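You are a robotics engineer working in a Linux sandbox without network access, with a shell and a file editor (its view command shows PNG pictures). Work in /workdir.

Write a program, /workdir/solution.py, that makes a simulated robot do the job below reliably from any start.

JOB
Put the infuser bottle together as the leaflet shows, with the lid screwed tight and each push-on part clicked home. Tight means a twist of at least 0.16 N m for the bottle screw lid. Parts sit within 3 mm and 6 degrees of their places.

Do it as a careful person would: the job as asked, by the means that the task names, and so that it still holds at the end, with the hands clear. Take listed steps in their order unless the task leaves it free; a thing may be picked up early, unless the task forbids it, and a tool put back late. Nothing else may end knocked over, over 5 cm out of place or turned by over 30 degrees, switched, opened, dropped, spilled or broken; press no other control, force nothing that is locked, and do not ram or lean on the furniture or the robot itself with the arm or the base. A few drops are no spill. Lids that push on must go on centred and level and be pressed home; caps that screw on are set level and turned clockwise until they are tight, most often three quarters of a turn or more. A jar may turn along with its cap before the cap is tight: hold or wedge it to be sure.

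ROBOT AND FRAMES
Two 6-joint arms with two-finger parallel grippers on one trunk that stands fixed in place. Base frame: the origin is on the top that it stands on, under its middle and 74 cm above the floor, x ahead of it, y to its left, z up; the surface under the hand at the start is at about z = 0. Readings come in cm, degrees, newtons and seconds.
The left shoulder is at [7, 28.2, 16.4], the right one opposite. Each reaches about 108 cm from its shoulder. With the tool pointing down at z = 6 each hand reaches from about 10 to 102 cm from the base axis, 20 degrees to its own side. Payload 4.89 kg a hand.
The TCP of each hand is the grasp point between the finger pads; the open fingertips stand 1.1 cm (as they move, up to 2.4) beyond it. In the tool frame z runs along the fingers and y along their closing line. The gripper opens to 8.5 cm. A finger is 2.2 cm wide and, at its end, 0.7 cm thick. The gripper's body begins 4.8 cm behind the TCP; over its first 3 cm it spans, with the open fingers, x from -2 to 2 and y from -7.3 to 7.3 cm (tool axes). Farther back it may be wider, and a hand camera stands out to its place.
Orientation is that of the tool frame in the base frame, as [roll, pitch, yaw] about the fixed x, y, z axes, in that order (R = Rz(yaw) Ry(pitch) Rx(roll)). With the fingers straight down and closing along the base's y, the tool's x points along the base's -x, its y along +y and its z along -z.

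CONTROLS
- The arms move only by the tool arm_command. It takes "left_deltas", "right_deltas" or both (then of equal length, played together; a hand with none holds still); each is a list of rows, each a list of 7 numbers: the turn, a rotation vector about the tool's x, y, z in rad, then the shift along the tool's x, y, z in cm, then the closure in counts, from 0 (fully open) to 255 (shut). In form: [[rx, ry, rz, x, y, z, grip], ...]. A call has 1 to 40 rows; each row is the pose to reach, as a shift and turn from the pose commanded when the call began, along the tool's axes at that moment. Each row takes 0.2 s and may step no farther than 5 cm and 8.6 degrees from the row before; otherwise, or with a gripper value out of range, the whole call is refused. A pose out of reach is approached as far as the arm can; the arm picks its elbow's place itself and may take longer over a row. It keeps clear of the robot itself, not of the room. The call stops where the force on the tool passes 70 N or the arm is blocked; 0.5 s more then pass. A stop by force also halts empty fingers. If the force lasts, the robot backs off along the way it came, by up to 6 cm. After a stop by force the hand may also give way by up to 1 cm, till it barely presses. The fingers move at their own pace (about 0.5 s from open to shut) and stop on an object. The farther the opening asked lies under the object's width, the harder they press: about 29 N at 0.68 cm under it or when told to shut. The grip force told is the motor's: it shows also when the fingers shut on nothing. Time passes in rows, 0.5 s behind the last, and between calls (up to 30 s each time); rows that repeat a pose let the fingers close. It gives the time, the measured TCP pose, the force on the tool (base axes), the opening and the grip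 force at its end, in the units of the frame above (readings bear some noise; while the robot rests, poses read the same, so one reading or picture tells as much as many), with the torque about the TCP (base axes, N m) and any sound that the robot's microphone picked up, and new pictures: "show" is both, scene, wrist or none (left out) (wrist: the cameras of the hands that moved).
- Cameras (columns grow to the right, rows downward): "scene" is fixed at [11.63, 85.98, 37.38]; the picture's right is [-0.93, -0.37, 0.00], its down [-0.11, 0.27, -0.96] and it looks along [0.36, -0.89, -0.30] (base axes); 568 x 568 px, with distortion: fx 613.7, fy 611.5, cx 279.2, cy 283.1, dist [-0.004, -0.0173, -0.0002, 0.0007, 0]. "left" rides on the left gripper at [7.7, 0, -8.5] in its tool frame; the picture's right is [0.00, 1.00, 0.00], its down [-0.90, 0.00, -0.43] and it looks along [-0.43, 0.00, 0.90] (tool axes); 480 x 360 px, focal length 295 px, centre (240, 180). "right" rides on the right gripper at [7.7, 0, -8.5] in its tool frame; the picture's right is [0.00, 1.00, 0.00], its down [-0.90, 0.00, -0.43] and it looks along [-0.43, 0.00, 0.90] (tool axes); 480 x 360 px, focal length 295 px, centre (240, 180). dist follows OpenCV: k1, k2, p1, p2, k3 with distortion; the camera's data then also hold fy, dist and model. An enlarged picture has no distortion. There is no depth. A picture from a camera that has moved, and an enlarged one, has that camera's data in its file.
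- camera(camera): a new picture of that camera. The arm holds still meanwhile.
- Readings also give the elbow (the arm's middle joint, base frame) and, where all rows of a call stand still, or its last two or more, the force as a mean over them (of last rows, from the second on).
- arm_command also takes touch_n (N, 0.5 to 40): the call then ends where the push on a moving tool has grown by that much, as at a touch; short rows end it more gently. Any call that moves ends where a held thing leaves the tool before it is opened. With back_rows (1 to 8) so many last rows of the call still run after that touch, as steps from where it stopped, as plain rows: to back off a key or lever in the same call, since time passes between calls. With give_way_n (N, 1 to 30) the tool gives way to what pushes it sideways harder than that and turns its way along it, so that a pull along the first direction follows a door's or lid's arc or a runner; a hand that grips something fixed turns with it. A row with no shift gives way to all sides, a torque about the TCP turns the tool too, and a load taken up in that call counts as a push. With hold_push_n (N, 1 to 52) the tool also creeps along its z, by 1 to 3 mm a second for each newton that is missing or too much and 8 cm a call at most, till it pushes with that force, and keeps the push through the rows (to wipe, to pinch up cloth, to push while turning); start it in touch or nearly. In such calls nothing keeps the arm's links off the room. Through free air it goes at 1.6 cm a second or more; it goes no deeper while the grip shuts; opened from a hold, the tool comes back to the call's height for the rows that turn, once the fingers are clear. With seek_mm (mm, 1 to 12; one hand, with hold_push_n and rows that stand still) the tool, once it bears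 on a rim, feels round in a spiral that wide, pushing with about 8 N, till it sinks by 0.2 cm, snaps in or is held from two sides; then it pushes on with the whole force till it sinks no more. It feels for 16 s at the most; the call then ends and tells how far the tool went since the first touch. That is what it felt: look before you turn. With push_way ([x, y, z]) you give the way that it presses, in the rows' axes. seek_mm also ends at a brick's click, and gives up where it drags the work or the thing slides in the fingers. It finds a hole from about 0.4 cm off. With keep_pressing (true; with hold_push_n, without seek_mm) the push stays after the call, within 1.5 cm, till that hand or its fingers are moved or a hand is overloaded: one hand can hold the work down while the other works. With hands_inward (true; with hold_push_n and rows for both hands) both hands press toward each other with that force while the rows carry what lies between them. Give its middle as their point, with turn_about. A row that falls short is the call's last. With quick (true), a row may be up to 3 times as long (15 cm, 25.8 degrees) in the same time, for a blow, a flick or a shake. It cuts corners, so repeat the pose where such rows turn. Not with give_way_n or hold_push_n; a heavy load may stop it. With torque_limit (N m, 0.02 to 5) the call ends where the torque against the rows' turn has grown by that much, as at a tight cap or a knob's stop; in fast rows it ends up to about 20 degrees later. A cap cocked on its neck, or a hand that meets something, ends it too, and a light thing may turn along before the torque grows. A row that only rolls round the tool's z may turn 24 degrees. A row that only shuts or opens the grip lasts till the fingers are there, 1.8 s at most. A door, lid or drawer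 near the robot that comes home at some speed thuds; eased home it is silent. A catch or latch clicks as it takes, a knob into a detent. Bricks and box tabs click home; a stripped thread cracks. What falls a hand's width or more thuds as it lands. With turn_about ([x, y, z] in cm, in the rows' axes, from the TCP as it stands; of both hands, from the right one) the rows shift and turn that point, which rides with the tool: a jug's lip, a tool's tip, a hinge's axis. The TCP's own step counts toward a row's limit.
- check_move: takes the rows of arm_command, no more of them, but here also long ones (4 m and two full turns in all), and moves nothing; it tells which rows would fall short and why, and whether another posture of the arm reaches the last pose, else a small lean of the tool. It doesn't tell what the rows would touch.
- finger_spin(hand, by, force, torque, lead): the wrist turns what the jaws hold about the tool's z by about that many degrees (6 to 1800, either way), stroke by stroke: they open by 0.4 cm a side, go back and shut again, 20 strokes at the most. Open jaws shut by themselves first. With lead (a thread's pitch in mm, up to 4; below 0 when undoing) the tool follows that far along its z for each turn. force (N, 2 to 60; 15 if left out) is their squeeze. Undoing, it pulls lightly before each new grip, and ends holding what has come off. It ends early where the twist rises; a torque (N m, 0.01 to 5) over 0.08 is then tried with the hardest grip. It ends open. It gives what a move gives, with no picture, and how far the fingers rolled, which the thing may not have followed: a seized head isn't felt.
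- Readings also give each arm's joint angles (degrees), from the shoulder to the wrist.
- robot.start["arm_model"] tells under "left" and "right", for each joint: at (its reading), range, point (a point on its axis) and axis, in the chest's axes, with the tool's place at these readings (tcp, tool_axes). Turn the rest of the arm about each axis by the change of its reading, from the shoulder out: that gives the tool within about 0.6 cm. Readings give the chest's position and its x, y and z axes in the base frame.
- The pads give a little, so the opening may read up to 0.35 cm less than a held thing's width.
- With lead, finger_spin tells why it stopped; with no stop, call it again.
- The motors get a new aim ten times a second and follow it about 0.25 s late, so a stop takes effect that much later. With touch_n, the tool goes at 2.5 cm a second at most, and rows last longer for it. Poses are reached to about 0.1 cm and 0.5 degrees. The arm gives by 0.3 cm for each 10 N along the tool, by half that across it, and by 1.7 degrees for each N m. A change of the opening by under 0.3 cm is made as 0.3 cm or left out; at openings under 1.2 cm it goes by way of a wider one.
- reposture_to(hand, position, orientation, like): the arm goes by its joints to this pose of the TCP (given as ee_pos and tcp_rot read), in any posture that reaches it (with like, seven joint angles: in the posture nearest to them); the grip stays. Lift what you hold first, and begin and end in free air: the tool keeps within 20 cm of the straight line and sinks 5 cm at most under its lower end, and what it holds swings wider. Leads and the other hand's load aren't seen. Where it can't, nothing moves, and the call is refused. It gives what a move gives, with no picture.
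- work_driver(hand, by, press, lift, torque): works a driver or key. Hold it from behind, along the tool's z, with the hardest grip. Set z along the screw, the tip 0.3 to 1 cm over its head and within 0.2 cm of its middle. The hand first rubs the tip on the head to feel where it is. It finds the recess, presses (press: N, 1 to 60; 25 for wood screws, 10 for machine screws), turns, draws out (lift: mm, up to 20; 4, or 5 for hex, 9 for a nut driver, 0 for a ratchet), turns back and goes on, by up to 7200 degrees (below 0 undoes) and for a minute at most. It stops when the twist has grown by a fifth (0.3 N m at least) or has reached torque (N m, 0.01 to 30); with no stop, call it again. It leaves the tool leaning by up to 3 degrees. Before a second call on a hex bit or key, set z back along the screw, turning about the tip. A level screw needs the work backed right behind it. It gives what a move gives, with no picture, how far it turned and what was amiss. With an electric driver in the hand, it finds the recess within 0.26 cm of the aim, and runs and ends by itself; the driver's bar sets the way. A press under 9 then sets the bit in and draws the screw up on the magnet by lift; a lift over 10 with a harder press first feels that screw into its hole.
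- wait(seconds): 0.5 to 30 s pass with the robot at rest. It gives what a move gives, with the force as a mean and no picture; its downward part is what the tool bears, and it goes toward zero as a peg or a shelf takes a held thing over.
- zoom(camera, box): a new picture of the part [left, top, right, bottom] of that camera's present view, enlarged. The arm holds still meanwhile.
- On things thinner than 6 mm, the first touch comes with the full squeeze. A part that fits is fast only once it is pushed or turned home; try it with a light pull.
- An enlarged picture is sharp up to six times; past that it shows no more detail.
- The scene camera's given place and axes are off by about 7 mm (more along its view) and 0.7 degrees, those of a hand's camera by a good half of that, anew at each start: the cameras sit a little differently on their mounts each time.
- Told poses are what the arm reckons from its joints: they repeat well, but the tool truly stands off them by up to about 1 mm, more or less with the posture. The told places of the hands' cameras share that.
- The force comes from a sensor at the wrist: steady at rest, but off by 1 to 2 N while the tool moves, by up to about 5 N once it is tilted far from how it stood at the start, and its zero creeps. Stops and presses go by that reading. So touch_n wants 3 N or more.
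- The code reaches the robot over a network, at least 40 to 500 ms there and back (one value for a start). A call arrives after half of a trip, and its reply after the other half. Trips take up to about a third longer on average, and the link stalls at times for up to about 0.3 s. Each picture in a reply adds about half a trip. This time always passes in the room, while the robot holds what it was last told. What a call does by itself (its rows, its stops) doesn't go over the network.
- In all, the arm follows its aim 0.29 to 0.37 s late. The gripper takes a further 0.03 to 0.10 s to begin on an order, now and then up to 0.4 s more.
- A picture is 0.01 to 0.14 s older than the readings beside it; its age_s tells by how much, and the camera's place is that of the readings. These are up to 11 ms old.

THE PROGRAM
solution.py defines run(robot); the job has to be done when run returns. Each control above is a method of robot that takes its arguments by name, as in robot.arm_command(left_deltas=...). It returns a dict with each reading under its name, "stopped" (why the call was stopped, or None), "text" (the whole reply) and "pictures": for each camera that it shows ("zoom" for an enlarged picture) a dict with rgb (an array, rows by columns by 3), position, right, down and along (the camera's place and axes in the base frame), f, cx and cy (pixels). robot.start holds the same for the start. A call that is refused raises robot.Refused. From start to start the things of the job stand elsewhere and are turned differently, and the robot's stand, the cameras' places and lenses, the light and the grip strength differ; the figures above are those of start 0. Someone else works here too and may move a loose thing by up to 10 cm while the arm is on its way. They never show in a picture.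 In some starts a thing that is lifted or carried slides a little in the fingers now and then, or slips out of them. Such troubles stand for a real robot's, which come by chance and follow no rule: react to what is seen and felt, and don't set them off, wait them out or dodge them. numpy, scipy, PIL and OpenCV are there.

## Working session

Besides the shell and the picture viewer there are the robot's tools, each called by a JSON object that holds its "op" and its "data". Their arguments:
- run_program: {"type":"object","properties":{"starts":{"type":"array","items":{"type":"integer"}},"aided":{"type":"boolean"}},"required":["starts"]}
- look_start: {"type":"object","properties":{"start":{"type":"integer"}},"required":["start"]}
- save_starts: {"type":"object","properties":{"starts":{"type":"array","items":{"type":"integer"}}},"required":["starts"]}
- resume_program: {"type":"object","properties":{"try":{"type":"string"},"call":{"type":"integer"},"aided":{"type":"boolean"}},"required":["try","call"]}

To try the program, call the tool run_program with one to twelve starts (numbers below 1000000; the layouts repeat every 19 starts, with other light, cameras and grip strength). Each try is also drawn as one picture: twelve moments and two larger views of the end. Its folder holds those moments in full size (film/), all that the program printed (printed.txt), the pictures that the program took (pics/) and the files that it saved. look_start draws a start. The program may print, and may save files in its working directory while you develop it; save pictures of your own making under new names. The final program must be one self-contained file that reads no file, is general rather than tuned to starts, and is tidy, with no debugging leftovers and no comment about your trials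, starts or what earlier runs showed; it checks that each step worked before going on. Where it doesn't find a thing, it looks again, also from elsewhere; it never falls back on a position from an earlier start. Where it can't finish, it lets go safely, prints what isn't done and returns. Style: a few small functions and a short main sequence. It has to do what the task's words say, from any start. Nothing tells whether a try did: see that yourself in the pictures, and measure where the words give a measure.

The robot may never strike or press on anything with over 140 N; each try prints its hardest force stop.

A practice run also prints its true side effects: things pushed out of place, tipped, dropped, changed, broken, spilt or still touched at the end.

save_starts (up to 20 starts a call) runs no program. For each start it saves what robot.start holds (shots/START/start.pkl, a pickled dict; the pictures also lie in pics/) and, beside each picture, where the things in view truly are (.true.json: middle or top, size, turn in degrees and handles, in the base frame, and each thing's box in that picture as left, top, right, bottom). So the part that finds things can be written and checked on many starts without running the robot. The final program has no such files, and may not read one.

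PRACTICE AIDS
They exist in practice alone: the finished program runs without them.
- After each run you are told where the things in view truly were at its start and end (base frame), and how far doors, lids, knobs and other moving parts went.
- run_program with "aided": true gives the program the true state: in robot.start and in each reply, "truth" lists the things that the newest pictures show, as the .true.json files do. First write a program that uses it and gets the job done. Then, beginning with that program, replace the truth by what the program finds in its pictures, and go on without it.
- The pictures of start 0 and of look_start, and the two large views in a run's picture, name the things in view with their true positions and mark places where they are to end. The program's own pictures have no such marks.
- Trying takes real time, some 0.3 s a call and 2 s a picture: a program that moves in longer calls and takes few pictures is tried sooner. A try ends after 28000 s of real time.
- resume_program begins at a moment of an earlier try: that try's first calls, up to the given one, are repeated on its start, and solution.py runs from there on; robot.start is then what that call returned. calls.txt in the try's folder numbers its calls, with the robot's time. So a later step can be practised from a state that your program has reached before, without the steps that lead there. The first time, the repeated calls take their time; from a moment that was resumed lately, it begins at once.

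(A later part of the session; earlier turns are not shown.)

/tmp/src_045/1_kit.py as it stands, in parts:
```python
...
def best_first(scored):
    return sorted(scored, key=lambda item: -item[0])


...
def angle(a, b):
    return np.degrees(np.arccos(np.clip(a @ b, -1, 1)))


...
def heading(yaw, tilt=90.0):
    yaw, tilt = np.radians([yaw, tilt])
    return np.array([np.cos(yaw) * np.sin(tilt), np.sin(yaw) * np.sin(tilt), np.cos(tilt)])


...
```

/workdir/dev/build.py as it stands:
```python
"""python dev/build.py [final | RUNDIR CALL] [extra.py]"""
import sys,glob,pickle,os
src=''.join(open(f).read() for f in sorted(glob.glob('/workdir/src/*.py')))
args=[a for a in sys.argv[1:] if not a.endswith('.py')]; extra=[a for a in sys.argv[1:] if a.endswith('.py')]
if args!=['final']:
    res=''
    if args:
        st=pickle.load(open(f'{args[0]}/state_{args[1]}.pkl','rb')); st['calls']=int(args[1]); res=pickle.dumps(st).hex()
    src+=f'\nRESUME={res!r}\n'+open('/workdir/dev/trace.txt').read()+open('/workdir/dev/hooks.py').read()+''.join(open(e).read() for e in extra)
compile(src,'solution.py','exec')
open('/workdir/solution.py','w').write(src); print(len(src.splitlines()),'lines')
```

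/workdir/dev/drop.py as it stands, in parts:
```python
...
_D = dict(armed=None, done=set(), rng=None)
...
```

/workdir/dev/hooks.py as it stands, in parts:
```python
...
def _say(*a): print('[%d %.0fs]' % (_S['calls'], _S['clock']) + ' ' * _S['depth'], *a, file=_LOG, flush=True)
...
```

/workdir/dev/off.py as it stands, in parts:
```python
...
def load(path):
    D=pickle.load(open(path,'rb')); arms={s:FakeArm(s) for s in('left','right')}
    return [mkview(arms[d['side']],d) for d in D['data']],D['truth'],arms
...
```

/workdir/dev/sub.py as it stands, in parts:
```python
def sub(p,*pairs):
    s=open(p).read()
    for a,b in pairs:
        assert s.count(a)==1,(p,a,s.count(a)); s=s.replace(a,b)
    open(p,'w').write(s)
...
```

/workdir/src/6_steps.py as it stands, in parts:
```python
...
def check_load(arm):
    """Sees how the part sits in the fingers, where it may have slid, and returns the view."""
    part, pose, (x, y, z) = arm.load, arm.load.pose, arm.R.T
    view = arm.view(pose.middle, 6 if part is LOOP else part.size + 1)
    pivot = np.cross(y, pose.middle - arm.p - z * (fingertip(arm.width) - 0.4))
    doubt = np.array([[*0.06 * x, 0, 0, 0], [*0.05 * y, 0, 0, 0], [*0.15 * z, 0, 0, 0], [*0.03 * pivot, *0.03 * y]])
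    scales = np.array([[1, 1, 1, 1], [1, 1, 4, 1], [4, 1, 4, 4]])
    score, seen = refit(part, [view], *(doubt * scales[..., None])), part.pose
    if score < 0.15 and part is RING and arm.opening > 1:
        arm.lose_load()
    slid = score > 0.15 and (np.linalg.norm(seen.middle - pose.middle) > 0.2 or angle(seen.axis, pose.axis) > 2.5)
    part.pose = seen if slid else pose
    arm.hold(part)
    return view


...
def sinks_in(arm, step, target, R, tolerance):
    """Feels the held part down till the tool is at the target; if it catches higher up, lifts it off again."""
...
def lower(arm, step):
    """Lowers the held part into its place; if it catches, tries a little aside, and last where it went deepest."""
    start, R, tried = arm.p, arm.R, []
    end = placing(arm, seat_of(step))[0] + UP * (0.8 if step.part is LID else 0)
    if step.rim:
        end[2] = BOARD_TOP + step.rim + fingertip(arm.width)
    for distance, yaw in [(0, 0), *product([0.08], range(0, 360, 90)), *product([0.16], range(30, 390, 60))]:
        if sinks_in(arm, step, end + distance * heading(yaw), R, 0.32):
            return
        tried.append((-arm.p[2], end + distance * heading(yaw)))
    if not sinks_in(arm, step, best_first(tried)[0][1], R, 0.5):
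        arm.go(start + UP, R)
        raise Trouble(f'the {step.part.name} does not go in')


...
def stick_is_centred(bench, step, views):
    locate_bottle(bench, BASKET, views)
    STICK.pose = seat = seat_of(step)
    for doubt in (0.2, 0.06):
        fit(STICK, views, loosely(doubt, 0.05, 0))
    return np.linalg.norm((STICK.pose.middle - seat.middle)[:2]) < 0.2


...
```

```bash
cd /workdir && for s in 82 78; do n=$(grep -n "> lower strainer" runs/041_start$s/log.txt | head -1 | cut -d: -f1); sed -n "$((n-7)),$((n+12))p" runs/041_start$s/log.txt | cut -c1-120; echo; done; grep -n -A7 "> lower strainer" runs/041_start82/log.txt | tail -8 | cut -c1-120
```

```text
[451 737s]   fit locate_bottle basket [78, 79, 80] score 0.40 moved [-0.   -0.09  0.  ] [28.72  3.85 12.65] tilt 0.0
[451 737s]   fit locate_bottle basket [78, 79, 80] score 0.40 moved [ 0.01 -0.1   0.  ] [28.73  3.85 12.65] tilt 0.0
[451 737s]   fit locate_bottle basket [78, 79, 80] score 0.40 moved [0. 0. 0.] [28.72  3.85 12.65] tilt 0.0
[452 737s]    fit check_load strainer [81] score 0.38 moved [-0.03  0.    0.  ] [28.67  4.02 20.54] tilt 0.4
[452 737s]    fit check_load strainer [81] score 0.42 moved [-0.02  0.03 -0.23] [28.68  4.04 20.31] tilt 0.3
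[452 737s]    fit check_load strainer [81] score 0.46 moved [ 0.    0.14 -0.04] [28.7   4.15 20.5 ] tilt 2.9
[452 737s]   = check_load strainer [28.69  4.02 20.54] tilt 0.2 -> 
[453 741s]  > lower strainer right
[455 745s]     r {'touch_n': 4} p [28.73  3.91 20.86] tip 18.41 w 0.96 F [-0.3, -0.6, 0.6] Mz 0.0 j6 -27.0 stopped in ro
[462 757s]     r {'touch_n': 4} p [28.72  3.89 20.88] tip 18.43 w 0.96 F [-0.1, -0.6, 0.5] Mz 0.0 j6 -27.0 stopped in ro
[469 769s]     r {'touch_n': 4} p [28.72  3.94 20.86] tip 18.41 w 0.96 F [-0.4, -0.6, 0.5] Mz 0.02 j6 -27.0 stopped in r
[474 777s]     r {'touch_n': 4} p [28.72  3.88 20.85] tip 18.40 w 0.96 F [-0.1, -0.3, 0.7] Mz -0.01 j6 -27.0 stopped in 
[481 789s]     r {'touch_n': 4} p [28.72  3.77 20.85] tip 18.40 w 0.96 F [-0.5, -0.2, 0.4] Mz -0.01 j6 -27.1 stopped in 
[486 797s]     r {'touch_n': 4} p [28.88  3.98 21.22] tip 18.77 w 0.96 F [-0.8, -0.8, 0.6] Mz -0.01 j6 -27.1 stopped in 
[490 804s]     r {'touch_n': 4} p [28.72  4.05 21.21] tip 18.76 w 0.96 F [-0.5, -0.7, 0.5] Mz 0.0 j6 -26.8 stopped in ro
[495 813s]     r {'touch_n': 4} p [28.55  3.98 21.21] tip 18.76 w 0.96 F [-0.3, -0.4, 0.6] Mz 0.01 j6 -26.8 stopped in r
[502 825s]     r {'touch_n': 4} p [28.61  3.86 20.87] tip 18.42 w 0.96 F [-0.4, -0.3, 1.1] Mz 0.0 j6 -26.9 stopped in ro
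[509 836s]     r {'touch_n': 4} p [28.77  3.65 21.19] tip 18.74 w 0.96 F [-0.3, -0.4, 0.4] Mz 0.0 j6 -27.2 stopped in ro
[516 848s]     r {'touch_n': 4} p [28.89  3.78 21.21] tip 18.76 w 0.96 F [-0.4, -0.5, 0.8] Mz -0.01 j6 -27.2 stopped in 
[522 856s]  ! lower the strainer does not go in

[647 992s]   fit locate_bottle basket [114, 115, 116] score 0.47 moved [-0.02 -0.03  0.06] [23.46  3.97 12.71] tilt 0.0
[647 992s]   fit locate_bottle basket [114, 115, 116] score 0.46 moved [-0.02 -0.03  0.05] [23.46  3.97 12.7 ] tilt 0.0
[647 992s]   fit locate_bottle basket [114, 115, 116] score 0.50 moved [0.   0.   0.05] [23.46  3.97 12.75] tilt 0.0
[648 992s]    fit check_load strainer [117] score 0.42 moved [0.02 0.09 0.2 ] [23.5   4.11 20.75] tilt 0.8
[648 992s]    fit check_load strainer [117] score 0.38 moved [0.   0.04 0.33] [23.49  4.05 20.87] tilt 0.8
[648 992s]    fit check_load strainer [117] score 0.47 moved [0.03 0.15 0.1 ] [23.51  4.17 20.64] tilt 1.5
[648 992s]   = check_load strainer [23.5   4.11 20.75] tilt 0.8 -> 
[649 994s]  > lower strainer right
[651 998s]     r {'touch_n': 4} p [23.47  3.94 20.7 ] tip 18.25 w 0.99 F [0.6, 0.3, 1.5] Mz 0.01 j6 -21.6 stopped in row
[656 1005s]     r {'touch_n': 4} p [23.55  3.96 20.69] tip 18.24 w 0.99 F [-0.3, -0.4, 1.3] Mz 0.0 j6 -21.7 stopped in r
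[662 1014s]     r {'touch_n': 4} p [23.42  4.01 20.71] tip 18.26 w 0.99 F [0.2, -0.2, 0.9] Mz 0.0 j6 -21.6 stopped in ro
[667 1022s]     r {'touch_n': 4} p [23.38  3.93 20.7 ] tip 18.25 w 0.99 F [0.7, 0.1, 1.6] Mz -0.01 j6 -21.6 stopped in r
[670 1026s]     r {'touch_n': 4} p [23.41  3.8  21.  ] tip 18.55 w 0.99 F [0.4, 0.1, 0.4] Mz -0.01 j6 -21.7 stopped in r
[675 1034s]     r {'touch_n': 4} p [23.64  4.   20.72] tip 18.27 w 0.99 F [0.1, -0.2, 1.7] Mz 0.0 j6 -21.8 stopped in ro
[680 1041s]     r {'touch_n': 4} p [23.5   4.07 20.72] tip 18.27 w 0.99 F [-0.1, -0.3, 2.0] Mz 0.0 j6 -21.6 stopped in r
[685 1048s]     r {'touch_n': 4} p [23.29  4.03 21.04] tip 18.59 w 0.99 F [0.8, 0.0, 0.5] Mz 0.0 j6 -21.4 stopped in row
[690 1056s]     r {'touch_n': 4} p [23.26  3.85 21.03] tip 18.58 w 0.99 F [0.6, -0.2, 0.7] Mz 0.0 j6 -21.5 stopped in ro
[695 1063s]     r {'touch_n': 4} p [23.44  3.75 21.03] tip 18.58 w 0.99 F [-0.2, 0.3, 0.6] Mz 0.0 j6 -21.7 stopped in ro
[698 1068s]     r {'touch_n': 4} p [23.62  3.83 21.  ] tip 18.55 w 0.99 F [0.0, -0.3, 0.3] Mz 0.01 j6 -22.1 stopped in r
[702 1073s]  ! lower the strainer does not go in

307:[601 1005s]  > lower strainer left
308-[603 1010s]     l {'touch_n': 4} p [28.62  3.8  20.6 ] tip 18.15 w 1.0 F [0.0, -0.4, 0.7] Mz 0.05 j6 -33.2 stopped i
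309-[604 1013s]    l {'hold_push_n': 14} p [28.69  3.75 20.45] tip 18.00 w 1.0 F [0.0, 0.1, 14.5] Mz 0.04 j6 -33.2  snap
310-[605 1016s]    l {'grip': 1.8, 'gf': 0.1} p [28.68  3.75 20.48] tip 18.04 w 1.84 F [0.0, 0.0, -0.2] Mz 0.03 j6 -33.2
311-[608 1020s] = mount strainer [28.72  3.72 17.77] tilt 0.1 -> True
312-[608 1020s]  > approach seal ring
313-[612 1025s]   = plan_grasp seal ring [24.04 -8.01  1.97] tilt 0.3 -> ('right', (15, 0, np.float64(0.235)), 'w 1.95')
314-[618 1032s]   fit approach seal ring [100, 101] score 0.60 moved [-0.05  0.02 -0.04] [23.99 -7.99  1.94] tilt 1.0
```

```bash
cd /workdir && python - <<'E'
import sys; sys.path.insert(0,'dev')
from sub import *
sub('src/6_steps.py',('''        tried.append((-arm.p[2], end + distance * heading(yaw)))
    if not sinks_in(arm, step, best_first(tried)[0][1], R, 0.5):
''','''        tried.append([*(end + distance * heading(yaw))[:2], arm.p[2]])
    deepest = np.mean([spot for spot in tried if spot[2] < np.min(tried, axis=0)[2] + 0.1], axis=0)
    if not sinks_in(arm, step, np.array([*deepest[:2], end[2]]), R, 0.5):
'''),('''    slid = score > 0.15 and (np.linalg.norm(seen.middle - pose.middle) > 0.2 or angle(seen.axis, pose.axis) > 2.5)
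    part.pose = seen if slid else pose
''','''    slid = np.linalg.norm((seen.middle - pose.middle) / [0.2, 0.2, 0.12]) > 1 or angle(seen.axis, pose.axis) > 2.5
    part.pose = seen if slid and score > 0.15 else pose
'''))
E
grep -n "STICK off" -B14 runs/045_start93/log.txt | cut -c1-150 | grep -v check:; grep -n "STICK off" -B12 runs/045_start91/log.txt | cut -c1-150| grep -v check:; grep -A12 "> lower body" runs/045_start89/log.txt | cut -c1-130; grep -B8 -A10 "> lower carry" runs/041_start80/log.txt | cut -c1-130
```

```text
156-[307 434s]  > lower ice stick right
157-[309 444s]     r {'touch_n': 4} p [ 33.44 -11.1   22.12] tip 19.69 w 2.16 F [-0.1, 0.7, 0.4] Mz 0.02 j6 -30.9  
158-[310 448s]     r {'touch_n': 4} p [ 33.42 -11.08  20.04] tip 17.61 w 2.16 F [0.0, 0.3, 0.6] Mz 0.02 j6 -30.9  
159-[314 453s]    r {'grip': 2.37, 'gf': 0.0} p [ 33.5  -11.03  20.1 ] tip 17.68 w 2.36 F [-0.4, 0.6, 0.5] Mz 0.02 j6 -30.9  
160-[321 457s]   fit is_seated ice stick [61, 62] score 0.50 moved [ 0.08  0.32 -0.06] [ 33.57 -10.74  11.98] tilt 2.6
161-[321 457s]   fit is_seated ice stick [61, 62] score 0.35 moved [ 0.02  0.02 -0.47] [ 33.51 -11.04  12.17] tilt 0.9
162-[321 457s]   fit is_seated ice stick [61, 62] score 0.41 moved [ 0.06  0.18 -1.13] [ 33.56 -10.88  12.11] tilt 1.5
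163-[321 457s]   fit locate_bottle basket [61, 62] score 0.48 moved [-0.01  0.    0.06] [ 33.49 -11.06  12.71] tilt 0.0
164-[321 457s]   fit locate_bottle basket [61, 62] score 0.48 moved [-0.01  0.    0.06] [ 33.48 -11.06  12.71] tilt 0.0
165-[321 457s]   fit locate_bottle basket [61, 62] score 0.52 moved [-0.   -0.01  0.03] [ 33.48 -11.07  12.75] tilt 0.0
166-[321 457s]   fit stick_is_centred ice stick [61, 62] score 0.40 moved [ 0.06  0.16 -0.04] [ 33.55 -10.9   12.  ] tilt 0.0
167-[321 457s]   fit stick_is_centred ice stick [61, 62] score 0.42 moved [ 0.    0.01 -0.03] [ 33.55 -10.89  11.97] tilt 0.0
168-[321 457s]  = is_seated ice stick [ 33.55 -10.89  11.97] tilt 0.0 -> True
169-[323 461s] = mount ice stick [ 33.55 -10.89  11.97] tilt 0.0 -> True
170:[323 461s] STICK off 0.19
157-[315 447s]     l {'touch_n': 4} p [ 33.56 -11.09  20.05] tip 17.62 w 2.2 F [-0.2, 0.8, -0.3] Mz -0.02 j6 4.8  
158-[319 451s]    l {'grip': 2.37, 'gf': 0.0} p [ 33.63 -11.21  20.02] tip 17.60 w 2.41 F [-0.5, 0.6, -0.4] Mz -0.02 j6 4.8  
159-[326 456s]   fit is_seated ice stick [61, 62] score 0.54 moved [ 0.12 -0.18 -0.1 ] [ 33.75 -11.33  11.94] tilt 1.7
160-[326 456s]   fit is_seated ice stick [61, 62] score 0.55 moved [ 0.13 -0.13 -0.63] [ 33.75 -11.29  12.01] tilt 1.8
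161-[326 456s]   fit is_seated ice stick [61, 62] score 0.57 moved [ 0.17 -0.13 -1.28] [ 33.79 -11.29  11.96] tilt 2.3
162-[326 456s]   fit locate_bottle basket [61, 62] score 0.46 moved [-0.03  0.01 -0.  ] [ 33.6  -11.14  12.65] tilt 0.0
163-[326 456s]   fit locate_bottle basket [61, 62] score 0.46 moved [-0.03  0.01 -0.01] [ 33.6  -11.14  12.64] tilt 0.0
164-[326 456s]   fit locate_bottle basket [61, 62] score 0.45 moved [-0. -0. -0.] [ 33.6  -11.14  12.64] tilt 0.0
165-[326 456s]   fit stick_is_centred ice stick [61, 62] score 0.35 moved [ 0.04 -0.11 -0.03] [ 33.64 -11.25  12.01] tilt 0.0
166-[326 456s]   fit stick_is_centred ice stick [61, 62] score 0.36 moved [ 0.01 -0.01 -0.03] [ 33.65 -11.27  11.98] tilt 0.0
167-[326 456s]  = is_seated ice stick [ 33.65 -11.27  11.98] tilt 0.0 -> True
168-[327 458s] = mount ice stick [ 33.65 -11.27  11.98] tilt 0.0 -> True
169:[327 458s] STICK off 0.13
[140 223s]  > lower body right
[144 230s]     r {'touch_n': 4} p [28.48 -5.92 18.65] tip 16.44 w 4.49 F [0.0, -0.7, 0.7] Mz -0.01 j6 9.2 stopped in row 11 (right
[149 236s]     r {'touch_n': 4} p [28.47 -5.98 18.64] tip 16.43 w 4.49 F [0.0, -0.5, 0.8] Mz -0.02 j6 8.8 stopped in row 9 (right 
[154 243s]     r {'touch_n': 4} p [28.43 -5.89 18.62] tip 16.41 w 4.49 F [0.3, -0.4, 1.2] Mz -0.01 j6 9.3 stopped in row 8 (right 
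[159 250s]     r {'touch_n': 4} p [28.37 -5.92 18.66] tip 16.45 w 4.49 F [-0.2, -0.6, 0.8] Mz -0.01 j6 9.6 stopped in row 9 (right
[166 261s]     r {'touch_n': 4} p [28.49 -5.97 17.2 ] tip 14.99 w 4.49 F [0.2, -0.5, 1.1] Mz 0.0 j6 9.1 stopped in row 18 (right h
[167 263s]    r {'hold_push_n': 14} p [28.52 -5.93 17.12] tip 14.91 w 4.49 F [-0.7, -1.1, 14.7] Mz -0.02 j6 9.2  
[168 266s]    r {'hold_push_n': 22} p [28.57 -5.91 16.84] tip 14.63 w 4.49 F [-0.7, -1.1, 19.2] Mz 0.0 j6 9.1  snap
[169 268s]    r {'grip': 5.23, 'gf': 0.1} p [28.57 -5.9  16.88] tip 14.80 w 5.26 F [0.3, -0.6, 0.1] Mz -0.01 j6 9.1  
[171 270s] = mount body [28.6  -5.9   8.65] tilt 0.4 -> True
[171 270s]  > approach sleeve
[175 274s]   = plan_grasp sleeve [27.81  2.51  3.58] tilt 1.2 -> ('left', (315, 0, np.float64(2.48)), 'w 0.57')
[181 280s]   fit approach sleeve [31, 32] score 0.60 moved [-0.   -0.03 -0.15] [27.8   2.48  3.43] tilt 0.6
[293 433s]   fit locate_bottle body [54, 55, 56] score 0.44 moved [ 0.01 -0.01  0.04] [28.61  3.9   8.84] tilt 0.0
[293 433s]   fit locate_bottle body [54, 55, 56] score 0.43 moved [ 0.01 -0.01  0.04] [28.61  3.9   8.84] tilt 0.0
[293 433s]   fit locate_bottle body [54, 55, 56] score 0.44 moved [0.   0.   0.02] [28.61  3.9   8.86] tilt 0.0
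[294 433s]    fit check_load carry loop [57] score 0.30 moved [ 0.07 -0.09  0.14] [28.76  3.89 18.97] tilt 0.4
[294 433s]    fit check_load carry loop [57] score 0.28 moved [ 0.07 -0.07  0.24] [28.76  3.91 19.07] tilt 0.3
[294 433s]    fit check_load carry loop [57] score 0.41 moved [ 0.1  -0.14 -0.06] [28.79  3.84 18.77] tilt 0.9
[294 433s]   = check_load carry loop [28.69  3.98 18.83] tilt 0.2 -> 
[294 433s]   handle -97.5 true None
[297 438s]  > lower carry loop left
[301 447s]     l {'touch_n': 4} p [28.37  4.11 16.65] tip 14.63 w 5.54 F [-0.5, -0.8, -0.1] Mz -0.04 j6 3.4 stopped in row 24 (lef
[302 448s]    l {'grip': 6.4, 'gf': 0.0} p [28.29  4.06 16.63] tip 14.81 w 6.4 F [-0.4, -1.0, -1.2] Mz -0.05 j6 3.5  
[311 456s]   fit is_seated carry loop [58, 59] score 0.35 moved [0.   0.01 0.14] [28.62  3.91 14.44] tilt 0.0
[311 456s]   fit is_seated carry loop [58, 59] score 0.35 moved [0.   0.01 0.15] [28.62  3.91 14.45] tilt 0.2
[312 456s]   handle -91.0 true None
[312 456s]  = is_seated carry loop [28.62  3.91 14.44] tilt 0.0 -> True
[313 458s] = mount carry loop [28.62  3.91 14.44] tilt 0.0 -> True
[313 458s]  > approach basket
[315 458s]   = plan_grasp basket [44.39 29.22  5.72] tilt 2.6 -> ('left', (345, 0, 5.3), 'w 3.63')
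[321 463s]   fit approach basket [61, 62] score 0.54 moved [0.07 0.21 0.08] [44.45 29.43  5.8 ] tilt 0.7
```

```bash
cd /workdir && grep -H "STICK off" runs/03[4-9]*/log.txt runs/04[0-4]*/log.txt | sed 's/runs.//; s/.log.txt:\[[0-9 s]*\]//' | awk '{printf "%s | ", $0; if (NR%3==0) print ""}'; echo; for f in $(grep -l "> centre_stick" runs/0[34]*/log.txt); do echo $f; grep "centre_stick\|stick_is_centred\|locate_bottle basket\|is_seated ice stick .*->" $f | cut -c1-150 | head -24 | awk 'NR%1==0' | grep -v "moved \[-\?0\.  " | tail -12; done 2>/dev/null | head -70
```

```text
034_start1 STICK off 0.14 true [0. 0.] | 034_start10 STICK off 0.13 true [0. 0.] | 034_start22 STICK off 0.25 true [0.1 0. ] | 
034_start28 STICK off 0.13 true [0. 0.] | 034_start32 STICK off 0.19 true [0.1 0.1] | 034_start34 STICK off 0.06 true [0. 0.] | 
034_start35 STICK off 0.19 true [-0.1 -0.1] | 034_start36 STICK off 0.07 true [-0.1  0. ] | 034_start6 STICK off 0.09 true [0.  0.1] | 
035_start39 STICK off 0.15 true [0. 0.] | 035_start40 STICK off 0.20 true [0.1 0. ] | 035_start41 STICK off 0.35 true [-0.1 -0.4] | 
035_start42 STICK off 0.08 true [ 0.  -0.1] | 035_start43 STICK off 0.09 true [0.1 0. ] | 035_start44 STICK off 0.29 true [ 0.1 -0.1] | 
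035_start45 STICK off 0.10 true [ 0.  -0.1] | 035_start48 STICK off 0.07 true [-0.1  0. ] | 035_start51 STICK off 0.16 true [0.1 0. ] | 
035_start54 STICK off 0.10 true [0. 0.] | 035_start56 STICK off 0.19 true [0. 0.] | 039_start57 STICK off 0.06 | 
039_start58 STICK off 0.11 | 039_start59 STICK off 0.12 | 039_start60 STICK off 0.14 | 
039_start62 STICK off 0.07 | 039_start63 STICK off 0.07 | 039_start64 STICK off 0.01 | 
039_start65 STICK off 0.07 | 039_start66 STICK off 0.13 | 039_start67 STICK off 0.04 | 
039_start68 STICK off 0.11 | 041_start69 STICK off 0.05 | 041_start70 STICK off 0.04 | 
041_start71 STICK off 0.09 | 041_start72 STICK off 0.03 | 041_start73 STICK off 0.04 | 
041_start74 STICK off 0.01 | 041_start75 STICK off 0.09 | 041_start77 STICK off 0.04 | 
041_start78 STICK off 0.12 | 041_start80 STICK off 0.07 | 041_start82 STICK off 0.09 | 
041_start83 STICK off 0.03 | 
runs/039_start64/log.txt
[307 518s]   fit locate_bottle basket [58, 59, 60] score 0.41 moved [ 0.   -0.06  0.03] [23.53 -1.02 12.68] tilt 0.0
[307 518s]   fit locate_bottle basket [58, 59, 60] score 0.41 moved [ 0.   -0.06  0.03] [23.53 -1.02 12.68] tilt 0.0
[327 554s]   fit stick_is_centred ice stick [62, 63] score 0.39 moved [-0.08 -0.22 -0.04] [23.46 -1.21 12.  ] tilt 0.0
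[327 554s]  = is_seated ice stick [23.46 -1.22 11.98] tilt 0.0 -> False
[327 554s]  > centre_stick ice stick left
[344 588s]   fit locate_bottle basket [64, 65] score 0.46 moved [ 0.   -0.03  0.02] [23.54 -1.02 12.67] tilt 0.0
[344 588s]   fit locate_bottle basket [64, 65] score 0.47 moved [ 0.   -0.03  0.01] [23.53 -1.02 12.66] tilt 0.0
[344 588s]   fit stick_is_centred ice stick [64, 65] score 0.35 moved [ 0.01  0.02 -0.02] [23.54 -0.99 12.02] tilt 0.0
[344 588s]   fit stick_is_centred ice stick [64, 65] score 0.36 moved [ 0.01 -0.03 -0.05] [23.55 -1.02 11.97] tilt 0.0
[344 588s]  = is_seated ice stick [23.55 -1.02 11.97] tilt 0.0 -> True
[429 728s]   fit locate_bottle basket [76, 77, 78] score 0.42 moved [-0.01 -0.02  0.02] [23.51 -1.01 12.67] tilt 0.0
[429 728s]   fit locate_bottle basket [76, 77, 78] score 0.42 moved [-0.01 -0.02  0.02] [23.51 -1.01 12.67] tilt 0.0
```

```bash
cd /workdir && python - <<'E'
import sys; sys.path.insert(0,'dev')
from sub import *
sub('src/6_steps.py',('''seat.middle)[:2]) < 0.2
''','''seat.middle)[:2]) < 0.14
'''))
E
cat dev/drop.py dev/trace.txt; python dev/build.py final && python dev/lint.py
```

```text
# ---- practice only: let parts go in mid-carry, to exercise the recovery
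_D = dict(armed=None, done=set(), rng=None)
_follow0, _carry0, _complete0 = Arm.follow, carry_over, complete
def _follow(arm, poses, **options):
    if _D['armed'] and arm.load is _D['armed'] and len(poses) >= 4 and not options:
        _D['armed'] = None
        k = max(1, int(len(poses[:40]) * _D['rng'].uniform(0.25, 1.0)) - 1)
        rows = arm.rows(poses[:k + 2])
        for row in list(rows.values())[0][k - 1:]: row[6] = int(255 * (1 - min(arm.width + 1.2, 8.5) / 8.5)) if arm.load is not RING else 230
        arm.read(arm.robot.arm_command(**rows))
        _say('DROP', arm.load.name, 'at', arm.p, 'row', k, 'of', len(poses))
        arm.opening = float(arm.width)
        arm.lose_load()
    return _follow0(arm, poses, **options)
Arm.follow = _follow
def carry_over(bench, arm, step):
    if _D['rng'] is None:
        _D['rng'] = np.random.default_rng(int(abs(arm.eye[0]) * 1e6))
        _D['parts'] = [PARTS[2:][i] for i in _D['rng'].choice(10, DROPS, replace=False, p=unit(np.array(WEIGHTS, float)) / unit(np.array(WEIGHTS, float)).sum())]
        _say('WILL DROP', [p.name for p in _D['parts']])
    if step.part in _D['parts'] and step.part not in _D['done']:
        _D['done'].add(step.part); _D['armed'] = step.part
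    return _carry0(bench, arm, step)
def complete(bench, step):
    c0 = _S['calls']
    try:
        _complete0(bench, step)
        if step.part in _D['done']: _say('RESULT ok', step.part.name, _S['calls'] - c0, 'calls')
    except Trouble as e:
        _say('RESULT FAIL', step.part.name, _S['calls'] - c0, 'calls', e)
        if step.part not in (SLEEVE, STOPPER, RING, CAP): raise
        free_hands(bench); bench.bottle.append(step.part); step.part.pose = seat_of(step)
DROPS, WEIGHTS = 5, [1, 1, .6, .8, 1.2, 1.2, 1.2, 1, 1, 1]
TRACE='search approach pick put_down carry_over lower press stroke_down centre_stick press_round hold_bottle screw_tight recover align_handle'
QUIET='identify plan_grasp is_seated mount check_load look_on_bottle'
1568 lines
unused globals set()
unused attrs set()
1568 lines
```

```bash
cd /workdir && sed -i 's/^DROPS, WEIGHTS = 5,/DROPS, WEIGHTS = 3,/' dev/drop.py && cat >> dev/drop.py <<'E'
_screw0 = screw_tight
def screw_tight(arm, step):
    if 'undo' not in _D:
        _D['undo'] = _D['rng'].random() < 0.3
        if _D['undo']:
            _say('WILL UNDO'); step.seat -= 1
            try: return _screw0(arm, step)
            finally: step.seat += 1; _say('UNDONE', arm.p, arm.width, arm.load and arm.load.name, arm.stopped)
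    return _screw0(arm, step)
E
python dev/build.py dev/drop.py; cp -r src /tmp/src_046
```

```text
1741 lines
```

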